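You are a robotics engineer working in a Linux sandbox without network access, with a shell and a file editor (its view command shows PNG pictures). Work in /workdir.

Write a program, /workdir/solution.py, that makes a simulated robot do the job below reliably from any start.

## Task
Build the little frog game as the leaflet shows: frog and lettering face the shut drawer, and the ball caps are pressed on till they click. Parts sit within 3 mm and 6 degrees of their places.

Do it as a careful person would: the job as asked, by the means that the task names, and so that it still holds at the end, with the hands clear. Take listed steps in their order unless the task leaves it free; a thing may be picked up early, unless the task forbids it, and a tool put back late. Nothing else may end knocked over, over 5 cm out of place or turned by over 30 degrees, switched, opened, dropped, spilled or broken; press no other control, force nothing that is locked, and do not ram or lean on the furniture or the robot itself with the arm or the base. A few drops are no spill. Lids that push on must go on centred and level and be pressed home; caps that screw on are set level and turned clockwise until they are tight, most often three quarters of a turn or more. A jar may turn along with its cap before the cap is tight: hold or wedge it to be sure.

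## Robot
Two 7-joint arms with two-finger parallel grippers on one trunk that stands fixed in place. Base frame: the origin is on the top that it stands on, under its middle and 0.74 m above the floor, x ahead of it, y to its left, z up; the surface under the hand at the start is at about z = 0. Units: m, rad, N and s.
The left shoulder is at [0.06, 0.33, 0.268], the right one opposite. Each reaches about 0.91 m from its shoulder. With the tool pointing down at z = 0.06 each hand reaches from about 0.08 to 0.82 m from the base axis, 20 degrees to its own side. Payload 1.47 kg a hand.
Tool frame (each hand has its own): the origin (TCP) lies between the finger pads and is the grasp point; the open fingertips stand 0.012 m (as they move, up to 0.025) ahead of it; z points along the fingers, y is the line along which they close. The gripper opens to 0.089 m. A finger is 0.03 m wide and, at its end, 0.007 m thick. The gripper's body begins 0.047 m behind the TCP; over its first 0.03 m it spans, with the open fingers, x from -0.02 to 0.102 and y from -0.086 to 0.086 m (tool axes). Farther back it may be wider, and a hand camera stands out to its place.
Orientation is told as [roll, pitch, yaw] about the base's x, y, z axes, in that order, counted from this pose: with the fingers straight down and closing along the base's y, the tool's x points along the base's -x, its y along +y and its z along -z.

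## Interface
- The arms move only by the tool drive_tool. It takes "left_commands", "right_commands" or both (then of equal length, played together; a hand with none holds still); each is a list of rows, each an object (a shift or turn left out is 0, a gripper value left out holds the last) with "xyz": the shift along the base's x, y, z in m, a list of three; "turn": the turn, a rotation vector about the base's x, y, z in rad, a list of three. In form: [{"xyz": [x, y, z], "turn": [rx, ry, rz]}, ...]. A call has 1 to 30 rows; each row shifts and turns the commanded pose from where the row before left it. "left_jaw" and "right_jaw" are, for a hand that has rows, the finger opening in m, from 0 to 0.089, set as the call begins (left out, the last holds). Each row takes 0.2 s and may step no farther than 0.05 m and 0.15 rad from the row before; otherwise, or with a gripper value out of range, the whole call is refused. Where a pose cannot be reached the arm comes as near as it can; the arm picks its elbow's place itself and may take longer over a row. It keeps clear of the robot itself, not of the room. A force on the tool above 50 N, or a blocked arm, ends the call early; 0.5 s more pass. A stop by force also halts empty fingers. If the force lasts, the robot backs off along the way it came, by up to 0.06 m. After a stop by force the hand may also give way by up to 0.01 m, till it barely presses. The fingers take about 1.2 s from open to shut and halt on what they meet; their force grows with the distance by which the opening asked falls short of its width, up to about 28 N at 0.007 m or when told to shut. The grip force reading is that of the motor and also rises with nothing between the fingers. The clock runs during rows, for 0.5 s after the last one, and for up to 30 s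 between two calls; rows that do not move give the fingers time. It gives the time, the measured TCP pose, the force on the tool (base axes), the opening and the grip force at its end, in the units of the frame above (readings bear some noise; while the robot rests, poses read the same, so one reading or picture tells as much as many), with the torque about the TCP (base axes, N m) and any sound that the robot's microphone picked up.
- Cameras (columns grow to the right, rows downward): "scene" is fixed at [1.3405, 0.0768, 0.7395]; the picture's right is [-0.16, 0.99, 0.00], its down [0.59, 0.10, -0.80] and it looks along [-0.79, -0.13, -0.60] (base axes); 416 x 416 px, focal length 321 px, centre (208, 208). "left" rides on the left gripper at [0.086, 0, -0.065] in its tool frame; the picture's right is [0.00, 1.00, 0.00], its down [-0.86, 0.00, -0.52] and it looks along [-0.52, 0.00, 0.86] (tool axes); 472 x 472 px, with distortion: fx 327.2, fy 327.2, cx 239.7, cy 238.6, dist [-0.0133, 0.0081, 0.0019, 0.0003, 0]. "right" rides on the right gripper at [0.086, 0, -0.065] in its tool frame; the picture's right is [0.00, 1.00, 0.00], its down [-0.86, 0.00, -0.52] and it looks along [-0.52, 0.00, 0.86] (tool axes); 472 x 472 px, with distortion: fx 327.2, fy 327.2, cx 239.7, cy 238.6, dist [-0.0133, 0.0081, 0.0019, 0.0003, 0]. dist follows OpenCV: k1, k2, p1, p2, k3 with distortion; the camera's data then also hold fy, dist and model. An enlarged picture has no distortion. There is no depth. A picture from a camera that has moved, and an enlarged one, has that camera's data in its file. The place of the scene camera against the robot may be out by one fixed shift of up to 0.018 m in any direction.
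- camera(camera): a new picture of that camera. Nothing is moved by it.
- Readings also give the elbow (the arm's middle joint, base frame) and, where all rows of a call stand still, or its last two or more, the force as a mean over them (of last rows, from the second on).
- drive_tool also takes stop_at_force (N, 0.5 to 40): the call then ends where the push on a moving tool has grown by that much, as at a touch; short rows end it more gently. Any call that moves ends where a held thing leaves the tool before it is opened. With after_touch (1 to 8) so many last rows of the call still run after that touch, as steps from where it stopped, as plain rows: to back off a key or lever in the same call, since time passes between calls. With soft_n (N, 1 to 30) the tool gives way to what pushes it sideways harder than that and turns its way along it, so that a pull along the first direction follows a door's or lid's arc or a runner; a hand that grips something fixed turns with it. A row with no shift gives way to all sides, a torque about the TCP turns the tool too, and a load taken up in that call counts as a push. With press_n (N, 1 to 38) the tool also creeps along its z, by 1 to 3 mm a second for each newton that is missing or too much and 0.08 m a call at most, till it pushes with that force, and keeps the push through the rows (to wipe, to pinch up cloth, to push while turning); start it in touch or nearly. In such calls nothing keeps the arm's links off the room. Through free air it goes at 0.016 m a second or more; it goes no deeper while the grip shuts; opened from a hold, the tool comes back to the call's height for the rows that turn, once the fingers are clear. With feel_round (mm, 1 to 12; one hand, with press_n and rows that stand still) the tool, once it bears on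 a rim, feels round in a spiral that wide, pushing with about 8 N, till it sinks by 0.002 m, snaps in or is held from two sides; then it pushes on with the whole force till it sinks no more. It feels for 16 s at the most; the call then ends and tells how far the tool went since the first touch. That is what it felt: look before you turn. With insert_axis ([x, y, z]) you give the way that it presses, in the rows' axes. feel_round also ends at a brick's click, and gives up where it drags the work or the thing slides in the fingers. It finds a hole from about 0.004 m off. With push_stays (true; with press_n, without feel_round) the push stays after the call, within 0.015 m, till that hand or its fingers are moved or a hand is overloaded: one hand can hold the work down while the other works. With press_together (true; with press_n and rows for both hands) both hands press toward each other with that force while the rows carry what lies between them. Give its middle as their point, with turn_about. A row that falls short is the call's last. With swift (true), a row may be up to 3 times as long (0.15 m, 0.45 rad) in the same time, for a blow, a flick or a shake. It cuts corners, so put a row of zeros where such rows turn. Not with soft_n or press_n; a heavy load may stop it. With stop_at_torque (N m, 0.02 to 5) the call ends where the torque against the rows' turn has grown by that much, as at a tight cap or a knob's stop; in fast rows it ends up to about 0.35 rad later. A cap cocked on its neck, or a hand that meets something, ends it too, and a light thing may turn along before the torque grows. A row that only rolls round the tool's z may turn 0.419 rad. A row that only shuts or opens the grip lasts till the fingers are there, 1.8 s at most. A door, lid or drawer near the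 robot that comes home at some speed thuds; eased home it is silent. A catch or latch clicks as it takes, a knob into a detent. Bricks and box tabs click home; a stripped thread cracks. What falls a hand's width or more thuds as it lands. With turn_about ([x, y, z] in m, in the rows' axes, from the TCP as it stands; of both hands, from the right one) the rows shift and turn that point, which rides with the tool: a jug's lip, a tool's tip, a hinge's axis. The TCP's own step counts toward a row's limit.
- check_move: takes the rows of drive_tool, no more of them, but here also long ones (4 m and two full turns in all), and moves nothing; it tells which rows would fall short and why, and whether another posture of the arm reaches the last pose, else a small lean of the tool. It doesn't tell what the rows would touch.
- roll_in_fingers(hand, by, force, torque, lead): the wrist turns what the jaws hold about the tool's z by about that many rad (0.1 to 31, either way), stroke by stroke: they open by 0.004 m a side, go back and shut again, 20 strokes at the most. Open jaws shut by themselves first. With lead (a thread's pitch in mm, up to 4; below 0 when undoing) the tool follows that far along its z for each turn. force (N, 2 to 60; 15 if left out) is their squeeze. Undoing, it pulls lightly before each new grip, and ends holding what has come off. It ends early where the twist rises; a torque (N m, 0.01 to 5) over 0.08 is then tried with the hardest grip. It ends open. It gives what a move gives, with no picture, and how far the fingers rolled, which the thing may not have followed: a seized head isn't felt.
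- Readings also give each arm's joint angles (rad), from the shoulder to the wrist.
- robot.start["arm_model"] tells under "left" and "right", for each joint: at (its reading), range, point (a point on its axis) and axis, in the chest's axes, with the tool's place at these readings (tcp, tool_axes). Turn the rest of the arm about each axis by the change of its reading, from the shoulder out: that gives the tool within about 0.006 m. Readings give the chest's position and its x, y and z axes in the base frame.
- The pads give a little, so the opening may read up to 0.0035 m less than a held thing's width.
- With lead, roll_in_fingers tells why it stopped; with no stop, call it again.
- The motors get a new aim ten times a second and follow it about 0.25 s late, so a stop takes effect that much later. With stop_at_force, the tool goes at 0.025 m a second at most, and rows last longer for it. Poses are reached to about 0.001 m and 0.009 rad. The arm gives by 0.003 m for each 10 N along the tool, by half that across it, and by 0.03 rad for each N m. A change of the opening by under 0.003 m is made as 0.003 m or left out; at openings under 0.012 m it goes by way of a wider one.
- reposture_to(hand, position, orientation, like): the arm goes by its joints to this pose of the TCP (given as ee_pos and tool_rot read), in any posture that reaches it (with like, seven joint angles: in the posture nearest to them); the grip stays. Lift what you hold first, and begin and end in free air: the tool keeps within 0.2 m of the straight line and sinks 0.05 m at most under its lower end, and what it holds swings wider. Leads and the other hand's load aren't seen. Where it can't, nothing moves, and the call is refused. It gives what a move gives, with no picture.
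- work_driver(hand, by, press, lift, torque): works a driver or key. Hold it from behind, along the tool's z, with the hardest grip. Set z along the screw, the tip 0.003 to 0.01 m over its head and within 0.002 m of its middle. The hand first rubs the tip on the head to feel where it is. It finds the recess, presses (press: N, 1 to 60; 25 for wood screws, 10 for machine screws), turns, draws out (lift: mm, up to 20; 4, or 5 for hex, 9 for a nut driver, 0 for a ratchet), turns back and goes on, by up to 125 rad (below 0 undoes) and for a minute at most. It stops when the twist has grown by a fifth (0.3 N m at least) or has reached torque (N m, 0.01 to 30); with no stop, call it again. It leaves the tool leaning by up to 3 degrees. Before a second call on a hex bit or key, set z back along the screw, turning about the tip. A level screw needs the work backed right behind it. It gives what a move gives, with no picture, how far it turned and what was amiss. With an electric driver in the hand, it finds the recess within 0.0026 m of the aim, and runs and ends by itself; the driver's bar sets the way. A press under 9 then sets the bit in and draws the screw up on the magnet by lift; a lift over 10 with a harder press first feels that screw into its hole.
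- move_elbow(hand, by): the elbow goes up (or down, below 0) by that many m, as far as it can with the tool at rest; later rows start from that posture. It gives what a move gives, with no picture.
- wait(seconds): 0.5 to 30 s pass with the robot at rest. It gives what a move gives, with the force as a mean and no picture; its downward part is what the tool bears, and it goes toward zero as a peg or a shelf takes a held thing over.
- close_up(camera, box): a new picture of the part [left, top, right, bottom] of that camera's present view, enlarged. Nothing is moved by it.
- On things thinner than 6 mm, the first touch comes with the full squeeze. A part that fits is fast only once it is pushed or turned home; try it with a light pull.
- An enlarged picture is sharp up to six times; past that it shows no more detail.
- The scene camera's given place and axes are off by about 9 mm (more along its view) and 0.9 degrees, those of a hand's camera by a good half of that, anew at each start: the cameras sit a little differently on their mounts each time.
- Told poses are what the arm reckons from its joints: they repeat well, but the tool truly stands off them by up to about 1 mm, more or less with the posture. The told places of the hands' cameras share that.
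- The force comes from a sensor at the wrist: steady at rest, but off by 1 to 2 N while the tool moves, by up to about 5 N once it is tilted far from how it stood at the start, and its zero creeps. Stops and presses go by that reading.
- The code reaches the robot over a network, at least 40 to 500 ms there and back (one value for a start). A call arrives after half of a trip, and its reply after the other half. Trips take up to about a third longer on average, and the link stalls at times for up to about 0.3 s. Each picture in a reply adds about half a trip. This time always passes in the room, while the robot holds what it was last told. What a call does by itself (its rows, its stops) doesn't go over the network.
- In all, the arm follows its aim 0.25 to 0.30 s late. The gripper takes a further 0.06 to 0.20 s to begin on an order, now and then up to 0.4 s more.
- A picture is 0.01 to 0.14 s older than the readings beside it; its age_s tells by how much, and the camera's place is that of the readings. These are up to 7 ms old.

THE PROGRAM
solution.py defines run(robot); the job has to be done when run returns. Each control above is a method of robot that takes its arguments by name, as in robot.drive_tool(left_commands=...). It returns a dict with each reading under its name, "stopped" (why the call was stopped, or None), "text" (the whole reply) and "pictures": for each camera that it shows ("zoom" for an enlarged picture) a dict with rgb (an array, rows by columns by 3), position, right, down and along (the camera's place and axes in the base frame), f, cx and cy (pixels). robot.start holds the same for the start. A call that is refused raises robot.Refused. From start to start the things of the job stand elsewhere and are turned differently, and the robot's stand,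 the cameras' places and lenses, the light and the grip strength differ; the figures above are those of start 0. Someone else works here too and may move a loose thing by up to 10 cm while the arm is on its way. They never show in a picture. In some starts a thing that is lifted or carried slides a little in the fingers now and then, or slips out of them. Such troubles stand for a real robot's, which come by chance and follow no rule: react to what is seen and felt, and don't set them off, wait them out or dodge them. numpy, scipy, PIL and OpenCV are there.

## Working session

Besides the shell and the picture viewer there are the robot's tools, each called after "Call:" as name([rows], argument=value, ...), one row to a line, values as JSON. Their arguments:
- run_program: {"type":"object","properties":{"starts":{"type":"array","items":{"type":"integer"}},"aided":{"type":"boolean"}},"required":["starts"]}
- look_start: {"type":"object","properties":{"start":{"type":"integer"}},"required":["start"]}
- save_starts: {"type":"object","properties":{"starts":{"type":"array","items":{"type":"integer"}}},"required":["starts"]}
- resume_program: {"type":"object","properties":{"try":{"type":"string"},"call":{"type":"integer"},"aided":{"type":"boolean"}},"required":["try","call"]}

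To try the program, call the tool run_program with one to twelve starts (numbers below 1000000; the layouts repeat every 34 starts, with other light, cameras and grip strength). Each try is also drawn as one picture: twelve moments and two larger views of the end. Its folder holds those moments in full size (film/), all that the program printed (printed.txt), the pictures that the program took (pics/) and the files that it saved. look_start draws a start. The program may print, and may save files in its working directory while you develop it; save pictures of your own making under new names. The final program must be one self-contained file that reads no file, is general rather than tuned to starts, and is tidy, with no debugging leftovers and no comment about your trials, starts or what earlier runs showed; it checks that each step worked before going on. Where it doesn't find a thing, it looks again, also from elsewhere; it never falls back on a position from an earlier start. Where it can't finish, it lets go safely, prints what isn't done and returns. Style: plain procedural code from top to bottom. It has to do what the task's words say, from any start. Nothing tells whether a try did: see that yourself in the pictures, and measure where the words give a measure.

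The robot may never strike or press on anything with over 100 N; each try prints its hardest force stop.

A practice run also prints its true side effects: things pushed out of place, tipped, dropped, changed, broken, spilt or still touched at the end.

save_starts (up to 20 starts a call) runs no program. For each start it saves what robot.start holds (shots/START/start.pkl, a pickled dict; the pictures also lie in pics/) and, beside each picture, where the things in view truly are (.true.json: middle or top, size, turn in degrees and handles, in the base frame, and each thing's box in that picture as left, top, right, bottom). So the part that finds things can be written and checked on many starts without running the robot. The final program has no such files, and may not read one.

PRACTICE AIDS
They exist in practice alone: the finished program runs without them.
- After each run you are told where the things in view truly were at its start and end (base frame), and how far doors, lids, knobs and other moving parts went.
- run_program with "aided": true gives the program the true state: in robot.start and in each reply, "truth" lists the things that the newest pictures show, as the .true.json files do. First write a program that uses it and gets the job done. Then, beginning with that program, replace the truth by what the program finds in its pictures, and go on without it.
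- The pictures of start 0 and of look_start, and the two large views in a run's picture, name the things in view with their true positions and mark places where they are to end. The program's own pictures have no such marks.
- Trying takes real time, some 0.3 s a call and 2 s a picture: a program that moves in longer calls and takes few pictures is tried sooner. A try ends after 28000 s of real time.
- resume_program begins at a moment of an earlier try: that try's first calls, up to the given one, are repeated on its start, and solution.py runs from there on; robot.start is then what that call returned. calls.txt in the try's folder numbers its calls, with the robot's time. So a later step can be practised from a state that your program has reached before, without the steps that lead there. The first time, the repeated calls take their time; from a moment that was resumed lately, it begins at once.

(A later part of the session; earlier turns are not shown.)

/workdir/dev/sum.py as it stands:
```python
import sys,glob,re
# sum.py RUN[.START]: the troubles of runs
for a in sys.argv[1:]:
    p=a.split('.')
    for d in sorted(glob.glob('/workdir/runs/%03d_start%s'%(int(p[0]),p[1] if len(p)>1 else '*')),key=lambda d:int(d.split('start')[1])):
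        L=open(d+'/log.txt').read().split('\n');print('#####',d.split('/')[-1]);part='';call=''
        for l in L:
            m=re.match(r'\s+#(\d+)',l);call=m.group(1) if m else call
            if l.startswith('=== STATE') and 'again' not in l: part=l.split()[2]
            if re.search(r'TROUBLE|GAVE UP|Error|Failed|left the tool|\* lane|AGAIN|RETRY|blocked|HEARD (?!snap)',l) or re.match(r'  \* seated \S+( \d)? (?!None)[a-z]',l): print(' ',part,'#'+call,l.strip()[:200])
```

```bash
cd /workdir; python dev/sum.py 34 | cut -c1-190; grep -c . runs/034_start*/log.txt | tr '\n' ' '; grep -h DOUBT runs/034_start*/log.txt | sort | uniq -c
```

```text
##### 034_start13
  drawer #26 * lane 1 [0. 0. 0. 0. 0. 0.] ['frog']
  drawer #47 * lane 1 [0. 0. 0. 0. 0. 0.] []
  frog #75 * AGAIN frog
  frog #88 * AGAIN examined [ 535. -535.   33.] 0.88 0.88
  frog #88 * AGAIN found frog [ 525.4 -527.2   -0.9    0.2   -0.1    0. ] moved [-45.6  38.1]
  cap2 #397 #397 911s drive 2 {'right_jaw': 0.03} [460.   13.5 183.1] F [-2.1 -5.   0.4] w 30.0 j [-0.1  2.4]   HEARD thud
  cap2 #400 * TROUBLE the cap 2 slipped from the fingers
  cap2 #403 #403 918s drive 22  [458.5  -0.5 249.2] F [-2.1 -4.1  0. ] w 0.0 j [-0.   2.3] stopped in row 3 (right hand): the held thing left the tool; the commanded pose is now the meas
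  cap2 #403 * TROUBLE the hand was stopped in row 3 (right hand): the held thing left the tool; the commanded pose is now the measured one
  cap2 #405 * AGAIN cap 2
  cap2 #424 * AGAIN examined [385.    5.   12.5] 0.96 0.97
  cap2 #424 * AGAIN found cap 2 [399.5  10.4  12.8  11.7 -91.8  17.1] moved [-65.   18.9]
##### 034_start14
  drawer #26 * lane 13 [-50.1 154.9   0.    0.    0.   25. ] []
  drawer #28 * AGAIN case
  drawer #31 * AGAIN found case [457.5 -75.3   0.2   0.    0.  -61.7] moved [66.3 72. ]
  drawer #36 * lane 9 [11.4 84.7  0.   0.   0.   5. ] []
  drawer #51 * lane 4 [18.9 25.4  0.   0.   0.  15. ] []
  drawer #65 * lane 4 [-5.3 13.1  0.   0.   0.  15. ] []
  drawer #79 * lane 4 [ 5.1  8.6  0.   0.   0.  15. ] []
  drawer #96 * lane 1 [ 0.  0.  0.  0.  0. -0.] []
  cap1 #301 #301 827s drive 30  [ 638.6 -342.1   91.8] F [-0.3 -0.3  0.2] w 0.0 j [-0.1  2.7] stopped in row 11 (right hand): the held thing left the tool; the commanded pose is now the mea
  cap1 #301 * TROUBLE the hand was stopped in row 11 (right hand): the held thing left the tool; the commanded pose is now the measured one
  cap1 #303 * AGAIN cap 1
  cap1 #315 * AGAIN examined [ 685.  -370.    12.5] 0.96 0.98
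  cap1 #315 * AGAIN found cap 1 [ 696.7 -363.9   12.2   21.7  -88.4   20.2] moved [ 38.9 -28.8]
  cap2 #366 * AGAIN bridge 2
  cap2 #377 * AGAIN examined [510.  -70.   64.1] 0.53 0.42
  cap2 #388 * AGAIN examined [525.  -95.   64.1] 0.49 0.35
  cap2 #430 * AGAIN examined [540.  -80.   64.1] 0.51 0.39
  bridge2 #450 * AGAIN bridge 2
  bridge2 #463 * AGAIN examined [510. -70.  64.] 0.53 0.43
  bridge2 #475 * AGAIN examined [525. -95.  64.] 0.49 0.34
  bridge2 #515 * AGAIN examined [540. -80.  64.] 0.52 0.4
  bridge2 #533 * AGAIN bridge 2
  bridge2 #544 * AGAIN examined [510.  -70.   64.1] 0.49 0.36
  bridge2 #556 * AGAIN examined [525.  -95.   64.1] 0.5 0.36
  bridge2 #595 * AGAIN examined [540.  -80.   64.1] 0.52 0.4
##### 034_start16
  drawer #26 * lane 23 [  0.3  50.    0.    0.    0.  110. ] ['frog', 'cap 2']
  drawer #30 * AGAIN frog
  drawer #43 * AGAIN examined [445.  85.  33.] 0.87 0.86
  drawer #43 * AGAIN found frog [429.4  92.7  -0.4  -0.2  -0.2 127.6] moved [-43.8  50.1]
  drawer #85 #85 285s drive 27 {'stop_at_force': 22} [404.   21.9 163.1] F [ 0.4  0.2 -0.2] w 0.0 j [ 0.2 -0.2] stopped in row 27 (right hand): the held thing left the tool; the commanded po
  drawer #93 * lane 1 [ 0. -0.  0.  0.  0.  0.] ['cap 2']
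  drawer #112 * lane 1 [0. 0. 0. 0. 0. 0.] []
##### 034_start17
  drawer #33 * lane 12 [ 34.8 151.6   0.    0.    0.  -10. ] []
  drawer #48 * lane 6 [27.  42.1  0.   0.   0.  10. ] []
  drawer #63 * lane 4 [23.5 21.2  0.   0.   0.  15. ] []
  drawer #77 * lane 4 [24.3 20.2  0.   0.   0.  15. ] []
  drawer #91 * lane 4 [16.7 24.9  0.   0.   0.  15. ] []
  drawer #105 * lane 4 [ 9.6 30.1  0.   0.   0.  10. ] []
  drawer #119 * lane 4 [25.6 18.5  0.   0.   0.  10. ] []
  drawer #133 * lane 1 [0. 0. 0. 0. 0. 0.] []
##### 034_start18
  drawer #26 * lane 14 [-10.8  79.9   0.    0.    0.  -65. ] ['wheel']
  drawer #56 * AGAIN case
  drawer #59 * AGAIN found case [486.6   9.6   0.1   0.   -0.  114.6] moved [47.6 74. ]
  drawer #64 * lane 9 [-52.1  78.7   0.    0.    0.  -35. ] []
  drawer #77 * AGAIN case
  drawer #80 * AGAIN found case [493.7 -13.8   0.1   0.   -0.  112. ] moved [58.3 54.1]
  drawer #85 * lane 10 [-33.2  78.1   0.    0.    0.  -35. ] ['wheel']
  drawer #112 * AGAIN case
  drawer #115 * AGAIN found case [478.1 -25.5   0.1   0.    0.  104.6] moved [44.3 46.8]
  drawer #120 * lane 7 [-38.3  51.3   0.    0.    0.  -30. ] ['wheel']
  drawer #146 * AGAIN case
  drawer #149 * AGAIN found case [478.8 -35.8   0.1   0.    0.   99. ] moved [42.6 37.9]
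  drawer #154 * lane 6 [-23.3  44.2   0.    0.    0.  -20. ] []
  drawer #166 * AGAIN case
  drawer #169 * AGAIN found case [472.  -44.8   0.1   0.    0.   94.9] moved [32.1 22.2]
  drawer #174 * lane 5 [-16.5  41.6   0.    0.    0.  -15. ] ['wheel']
  drawer #203 * lane 4 [-18.8  21.2   0.    0.    0.  -15. ] []
  drawer #217 * lane 1 [0. 0. 0. 0. 0. 0.] []
  cap2 #473 * TROUBLE the cap 2 slipped from the fingers
  cap2 #475 * AGAIN cap 2
  cap2 #487 * AGAIN examined [345.   90.   12.5] 0.93 0.91
  cap2 #487 * AGAIN found cap 2 [357.7  74.1  13.3 -42.2 -82.4 -32.9] moved [ 3.8 -0.4]
##### 034_start19
  drawer #28 * lane 1 [-0.  0.  0.  0.  0. -0.] ['frog', 'cap 1', 'cap 2']
  drawer #66 #66 180s drive 15  [ 690.6 -129.9   84.9] F [ 0.   0.1 -0.7] w 0.0 j [0.2 0.4] stopped in row 15 (right hand): the held thing left the tool; the commanded pose is now the mea
  drawer #66 * TROUBLE the hand was stopped in row 15 (right hand): the held thing left the tool; the commanded pose is now the measured one
  drawer #68 * AGAIN cap 2
  drawer #81 * AGAIN examined [ 670.  -135.    12.5] 0.96 0.97
  drawer #81 * AGAIN found cap 2 [ 654.2 -131.6   11.6  123.5  -15.3  123.2] moved [-53.1  -1.7]
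  drawer #81 * lane 1 [-0.  0.  0.  0.  0. -0.] []
  cap2 #325 * TROUBLE there is no free way for the hand
  cap2 #325 * TROUBLE there is no free way for the hand
  cap2 #325 * TROUBLE there is no free way for the hand
  cap2 #325 * TROUBLE there is no free way for the hand
  cap2 #325 * TROUBLE there is no free way for the hand
  cap2 #325 * TROUBLE there is no free way for the hand
  cap2 #325 * TROUBLE there is no free way for the hand
  cap2 #325 * TROUBLE there is no free way for the hand
  cap2 #325 * TROUBLE there is no free way for the hand
  cap2 #325 * TROUBLE there is no free way for the hand
  cap2 #325 * TROUBLE there is no free way for the hand
  cap2 #325 * TROUBLE there is no free way for the hand
  cap2 #326 * GAVE UP cap 2 there is no free way for the hand [(array([ 672., -136.,   13.]), -101.0, 90), (array([ 271., -160.,  186.]), 162.0, 0)]
##### 034_start20
  drawer #25 * lane 15 [ 6.5 -7.6  0.   0.   0.  70. ] ['cap 1', 'cap 2']
  drawer #62 #62 175s drive 10 {'stop_at_force': 22} [411.1 -19.4 160. ] F [-0.1  0.1  0.2] w 0.0 j [0.2 0.3] stopped in row 8 (right hand): the held thing left the tool; the commanded pose 
  drawer #67 * AGAIN case
  drawer #70 * AGAIN found case [ 507.6 -106.3    0.2   -0.     0.    10. ] moved [-35.2 -42.5]
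  drawer #75 * lane 5 [23.2 16.2  0.   0.   0.  20. ] ['frog', 'wheel', 'cap 2']
  drawer #144 * lane 1 [-0.  0.  0.  0.  0.  0.] ['cap 2']
  drawer #163 * lane 1 [0. 0. 0. 0. 0. 0.] []
##### 034_start21
  drawer #28 * lane 1 [ 0.  0.  0.  0.  0. -0.] ['frog']
  drawer #50 * lane 1 [0. 0. 0. 0. 0. 0.] []
runs/034_start13/log.txt:681 runs/034_start14/log.txt:829 runs/034_start16/log.txt:563 runs/034_start17/log.txt:570 runs/034_start18/log.txt:746 runs/034_start19/log.txt:498 runs/034_start20/log.txt:569 runs/034_start21/log.txt:436       3   * DOUBT bridge 2
```

```bash
cd /workdir; wc -l src/*.py; ls
```

```text
  117 src/10_geometry.py
  174 src/20_models.py
  220 src/30_vision.py
  133 src/40_search.py
  297 src/50_motion.py
  218 src/60_survey.py
  189 src/70_grasps.py
  119 src/75_lane.py
  334 src/80_handling.py
  179 src/90_steps.py
 1980 total
backup
dev
pics
runs
shots
solution.py
src
start0
```

```bash
cd /workdir; cat src/50_motion.py
```

```text
# ---------------------------------------------------------------- moving

class Failed(Exception):
    """A step didn't work out."""


ARM = {}  # the robot, its last reading, the tool's pose, and the part in the hand with its pose in the tool's frame
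SKINS = {kind: skin(pieces, np.clip(extent(body_of(kind, np.eye(4)))[1] / 35, 2.5, 8)) for kind, pieces in PIECES.items()}
DOWN = spin(PI * Y_AXIS)
CRUISE = 215.0  # what is carried this high passes over everything but the leaflet


def note(reading):
    axes = Rotation.from_euler('xyz', reading['right_tool_rot']).as_matrix() @ DOWN[:3, :3]
    ARM.update(reading=reading, tool=frame(axes, 1000 * np.array(reading['right_ee_pos'])),
               width=1000 * reading['right_width'], force=np.array(reading['right_force']))
    ARM['heard'] += reading.get('heard') or ''
    return reading['stopped']


def forward(joints, side='right'):
    """Tool poses for rows of joint angles, with the direction of each joint's axis and a point on it."""
    model = ARM['start']['arm_model'][side]
    poses = np.tile(shift(*1000 * np.array(ARM['start']['chest position'])), (len(joints), 1, 1))
    axes, points = [], []
    for axis, point, angles in zip(unit(np.array(model['axis'])), 1000 * np.array(model['point']), (np.array(joints) - model['at']).T):
        axes.append(poses[:, :3, :3] @ axis)
        points.append(poses[:, :3, :3] @ point + poses[:, :3, 3])
        cross = np.cross(np.eye(3), axis)
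        step = np.tile(np.eye(4), (len(joints), 1, 1))
        step[:, :3, :3] += np.multiply.outer(np.sin(angles), cross) + np.multiply.outer(1 - np.cos(angles), cross @ cross)
        step[:, :3, 3] = point - step[:, :3, :3] @ point
        poses = poses @ step
    return poses @ frame(np.transpose(model['tool_axes']), 1000 * np.array(model['tcp'])), np.stack(axes, 1), np.stack(points, 1)


def postures(poses):
    """For each of the tool poses: the joint angles with the elbow up, their room to the limits, and the joints' places."""
    poses = np.array(poses)
    joints = np.tile([0, 0.2, 0, 1.5, 0, 1.3, 0], (len(poses), 1))
    joints[:, 0] = np.arctan2(*(poses[:, :2, 3] - ARM['shoulder'][:2]).T[::-1])
    roll = forward(joints)[0][:, :3, :3].transpose(0, 2, 1) @ poses[:, :3, :3]
    joints[:, 6] = np.arctan2(roll[:, 1, 0] - roll[:, 0, 1], roll[:, 0, 0] + roll[:, 1, 1])
    for _ in range(14):
        now, axes, points = forward(joints)
        turn = now[:, :3, :3].transpose(0, 2, 1), poses[:, :3, :3].transpose(0, 2, 1)
        error = np.c_[(poses - now)[:, :3, 3] / 300, np.cross(*turn).sum(1) / 2]
        slopes = np.concatenate([np.cross(axes, now[:, None, :3, 3] - points) / 300, axes], 2)
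        slopes[:, 2] = 0
        step = (slopes @ np.linalg.solve(slopes.transpose(0, 2, 1) @ slopes + 1e-4 * np.eye(6), error[..., None]))[..., 0]
        joints += step / np.maximum(1, 2 * abs(step).max(1, keepdims=True))
    joints[:, 6] = (joints[:, 6] + PI) % (2 * PI) - PI
    low, high = np.array(ARM['start']['arm_model']['right']['range']).T
    low = np.maximum(low + 0.08, [-9, -9, -9, 0.68, -2.2, 0.2, -9])
    high = np.minimum(high - 0.08, [9, 9, 9, 9, 2.2, 2.4, 9])
    room = np.minimum(joints - low, high - joints).min(1)
    return joints, np.where(norm(error, axis=1) < 0.002, room, -1), points


def others_than(*names):
    """The things whose places are known, less these and what the hand holds."""
    return [body for name, body in WORLD.items() if name not in names and name != ARM['held'] and not body.get('lost')]


def obstacles(*left_out):
    """Points on all other things, the highest first."""
    points = np.vstack([carry(body['pose'], SKINS[body['kind']]) for body in others_than(*left_out)])
    return points[np.argsort(-points[:, 2])]


def above(points, height):
    return points[:bisect.bisect(points, -height, key=lambda point: -point[2])]


def box_gap(points, pose, low, high, limit):
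    """The least distance from the points to any of the boxes, counted up to the limit."""
    local = (points - pose[:3, 3]) @ pose[:3, :3]
    for axis in (1, 0, 2):
        local = local[(local[:, axis] > low[:, axis].min() - limit) & (local[:, axis] < high[:, axis].max() + limit)]
    local = local[:, None]
    return np.sqrt((np.maximum(np.maximum(low - local, local - high), 0) ** 2).sum(2).min(initial=limit ** 2))


def arm_gap(points, chain):
    """The least distance from the arm's links to the points."""
    chain = np.vstack([(chain[0] + chain[3]) / 2, chain[[3, 4, 6]]])
    points = above(points, chain[:, 2].min() - 80)[::3]
    points = points[norm(points[:, :2] - ARM['shoulder'][:2], axis=1) > 70]
    gaps = [norm(points - a - np.outer(np.clip((points - a) @ (b - a) / norm(b - a) ** 2, 0, 1), b - a), axis=1).min(initial=999)
            for a, b in zip(chain, chain[1:])]
    return min(*gaps, *chain[:, 2]) - 58


def gap_at(points, pose, chain, boxes, limit):
    """The gap that the boxes at this pose and the arm keep from the points, counted up to the limit."""
    return min(box_gap(above(points, lowest(pose, *boxes) - limit), pose, *boxes, limit), arm_gap(points, chain))


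def moving_boxes():
    """The boxes of the hand, and one round what it holds."""
    low, high = hand_boxes(ARM['width'])
    if ARM['held']:
        corners = corners_of(dict(WORLD[ARM['held']], pose=ARM['hold']))
        low, high = np.vstack([low, corners.min(0)]), np.vstack([high, corners.max(0)])
    return low, high


def lowest(poses, low, high):
    """The height of the lowest corner of the boxes, at each of the poses."""
    ups = np.array(poses)[..., 2, None, :3]
    return np.minimum(ups * low, ups * high).sum(-1).min(-1) + np.array(poses)[..., 2, 3]


def drive(poses, pace=45.0, **options):
    """Takes the tool through the poses, by at most pace mm a row. Gives the reason if it was stopped."""
    rows, last = [], ARM['tool']
    for pose in poses:
        move, turn = pose[:3, 3] - last[:3, 3], turn_between(last, pose)
        count = int(max(norm(move), norm(turn) * 320) / pace) + 1
        rows += [dict(xyz=(move / count / 1000).tolist(), turn=(turn / count).tolist())] * count
        last = pose
    for first in range(0, len(rows), 30):
        if note(ARM['robot'].drive_tool(right_commands=rows[first:first + 30], **options)):
            break
    return ARM['reading']['stopped']


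def stay(rows=2, **options):
    return note(ARM['robot'].drive_tool(right_commands=[{}] * rows, **options))


def set_jaw(width):
    stay(2, right_jaw=float(np.clip(width, 0, 89)) / 1000)
    for _ in range(4):
        before = ARM['width']
        stay(1)
        if abs(ARM['width'] - before) < 0.3:
            break


def raised(pose, height):
    """The pose lifted till all of the hand is at that height, and drawn in as far as the arm's reach asks."""
    pose = shift(z=max(0, height - lowest(pose, *moving_boxes()))) @ pose
    inward = unit((ARM['shoulder'] - pose[:3, 3]) * [1, 1, 0])
    options = [shift(*inward * step) @ pose for step in (0, 15, 30, 50, 75, 100, 140, 180, -30, -60, -100)]
    return options[np.argmax(postures(options)[1] > -0.06)]


def route(stations):
    """For each leg between the stations, the poses along which the joints turn evenly, and the joints' places."""
    joints = postures(stations)[0]
    roll = ARM['reading']['right_joint angles'][6]
    for k in (0, 1):
        joints[k, 6] += 2 * PI * np.round((roll - joints[k, 6]) / (2 * PI))
    joints[-2, 6] += 2 * PI * np.round((joints[-1, 6] - joints[-2, 6]) / (2 * PI))
    legs = []
    for start, goal, first, last in zip(stations, stations[1:], joints, joints[1:]):
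        count = int(max(abs(last - first).max() / 0.06, norm(goal[:3, 3] - start[:3, 3]) / 20)) + 1
        poses, _, chains = forward(np.linspace(first, last, count + 1)[1:])
        line = np.linspace(start[:3, 3], goal[:3, 3], count + 1)[1:]
        straight = slice(0 if norm(goal[:2, 3] - start[:2, 3]) < 190 else 2, 3)
        poses[:, straight, 3] = line[:, straight]
        poses[-1] = goal
        legs.append((list(poses), list(chains)))
    return legs


def thinned(poses):
    """As few of the poses as rows of full length need."""
    kept = [ARM['tool']]
    for pose, following in zip(poses, poses[1:]):
        if norm(following[:3, 3] - kept[-1][:3, 3]) > 44 or norm(turn_between(kept[-1], following)) > 0.137:
            kept.append(pose)
    return kept[1:] + poses[-1:]


def lowered(poses, points, boxes):
    """The poses of a route, let down as far as there is room, so that a part that slips doesn't fall far."""
    needs = []
    for pose in poses[:-1]:
        options = [shift(z=-depth) @ pose for depth in np.arange(0, max(1, lowest(pose, *boxes) - 40), 20)]
        clear = itertools.takewhile(lambda each: each[1] > -0.06 and gap_at(points, each[0], each[2], boxes, 30) > 27,
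                                    zip(options, *postures(options)[1:]))
        needs.append(min((option[2, 3] for option, _, _ in clear), default=pose[2, 3]))
    needs = ndimage.grey_dilation(needs + [poses[-1][2, 3]], structure=np.minimum(0, 50 - 25 * abs(np.arange(-8, 9))), mode='nearest')
    return [shift(z=min(0, need - pose[2, 3])) @ pose for need, pose in zip(needs, poses)]


def free_route(goal):
    """A way to the goal that keeps clear of everything: the poses up and over, and those down."""
    points, boxes, start = obstacles(), moving_boxes(), ARM['tool']
    near = norm(goal[:2, 3] - start[:2, 3]) < 30 and norm(turn_between(start, goal)) < 0.35
    best = -np.inf, None, None
    for height in [0] * int(near) + [CRUISE, CRUISE + 50, CRUISE + 100]:
        legs = route([start, raised(start, height), raised(goal, height), goal])
        poses, chains = (sum((leg[k] for leg in legs), []) for k in (0, 1))
        gaps = np.array([gap_at(points, pose, chain, boxes, 30) for pose, chain in zip(poses, chains)])
        ends = np.minimum(*(norm(np.array(poses)[:, :3, 3] - end[:3, 3], axis=1) for end in (start, goal)))
        margin = (gaps - np.clip(ends / 12 - 1, 0.5, 18)).min()
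        if margin > best[0]:
            best = margin, poses, len(legs[2][0])
        if margin >= 0:
            break
    margin, poses, down = best
    if margin < -15:
        raise Failed('there is no free way for the hand')
    if ARM['held'] and extent(held_body())[1] < 60:
        poses = lowered(poses, points, boxes)
    return poses[:-down], poses[-down:]


def travel(goal, jaw=None):
    """Takes the tool through free air to the goal: up, over, and gently down."""
    options = {} if jaw is None else dict(right_jaw=jaw / 1000)
    for _ in range(3):
        over, down = free_route(goal)
        stopped = None if all(at(pose) for pose in over) else drive(thinned(over), **options)
        if not stopped and not at(goal):
            straighten()
            stopped = drive(thinned(down), stop_at_force=10, **options)
        if stopped and 'blocked' not in stopped:
            raise Failed(f'the hand was {stopped}')
        straighten()
        if at(goal):
            if jaw is not None and abs(ARM['width'] - jaw) > 2:
                set_jaw(jaw)
            return
    raise Failed('the hand did not arrive')


def at(pose):
    return norm(pose[:3, 3] - ARM['tool'][:3, 3]) < 3 and norm(turn_between(pose, ARM['tool'])) < 0.03


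def reposture(side, joints):
    pose = forward([joints], side)[0][0]
    angles = Rotation.from_matrix((pose @ DOWN)[:3, :3]).as_euler('xyz')
    note(ARM['robot'].reposture_to(hand=side, position=(pose[:3, 3] / 1000).tolist(), orientation=angles.tolist(), like=list(joints)))


def straighten():
    """The elbow wanders off to a side as the arm follows rows; this brings it back."""
    joints, room, chain = (each[0] for each in postures([ARM['tool']]))
    if norm(1000 * np.array(ARM['reading']['right_elbow']) - chain[3]) > 30:
        note(ARM['robot'].move_elbow(hand='right', by=0.3))
    if abs(ARM['reading']['right_joint angles'][2]) > 0.7 and room > 0:
        poses, _, chains = forward(np.linspace(ARM['reading']['right_joint angles'], joints, 8))
        points, boxes = obstacles(), moving_boxes()
        if min(min(gap_at(points, pose, links, boxes, 70), lowest(pose, *boxes)) for pose, links in zip(poses, chains)) > 60:
            with contextlib.suppress(ARM['robot'].Refused):
                reposture('right', joints.tolist())


def park_left_arm():
    for swing in (-0.9, -1.6, -2.3):
        reposture('left', [swing, 0.35, 0, 0.9, 0, 1.5, -1])


def held_body():
    return body_of(WORLD[ARM['held']]['kind'], ARM['tool'] @ ARM['hold'])


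def look(camera='right', middle=None, radius=None):
    """A new view, enlarged round a ball if one is given."""
    lens = ARM['start']['pictures'][camera]
    size = len(lens['rgb'])
    centre, half = np.full(2, size / 2), size / 2
    if middle is not None:
        eye = ARM['tool'] @ ARM['lens'] if camera == 'right' else told_eye(lens)
        spot = carry(inv(eye @ MOUNT[camera]), middle)
        depth = max(spot[2], 1)
        half = np.clip(lens['f'] * radius * norm(spot) / depth ** 2, size / 12, size / 2)
        centre = np.clip([lens['cx'], lens['cy']] + lens['f'] * spot[:2] / depth, half, size - half)
    left, top, side = int(centre[0] - half), int(centre[1] - half), int(2 * half)
    reply = ARM['robot'].close_up(camera=camera, box=[left, top, left + side, top + side])
    picture = reply['pictures']['zoom']
    ARM['heard'] += reply.get('heard') or ''
    if camera == 'right':
        ARM['tool'] = told_eye(picture) @ inv(ARM['lens'])
    screens = [hand_body(ARM['tool'], ARM['width'])]
    if camera == 'scene':
        screens.append(arm_body(forward([ARM['reading']['right_joint angles']])[2][0], ARM['tool']))
    return view_of(picture, camera, screens + ([held_body()] if ARM['held'] else []))


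def begin(robot):
    ARM.update(robot=robot, start=robot.start, held=None, hold=None, heard='', used=[])
    note(robot.start)
    poses, _, points = forward([robot.start['arm_model']['right']['at']])
    ARM.update(shoulder=points[0, 0], lens=inv(poses[0]) @ told_eye(robot.start['pictures']['right']))
    WORLD.clear()
    WORLD['robot'] = body_of('robot', np.eye(4))
    for camera in MOUNT:
        MOUNT[camera] = np.eye(4)
        GREY[camera] = table_grey(robot.start['pictures'][camera])
```

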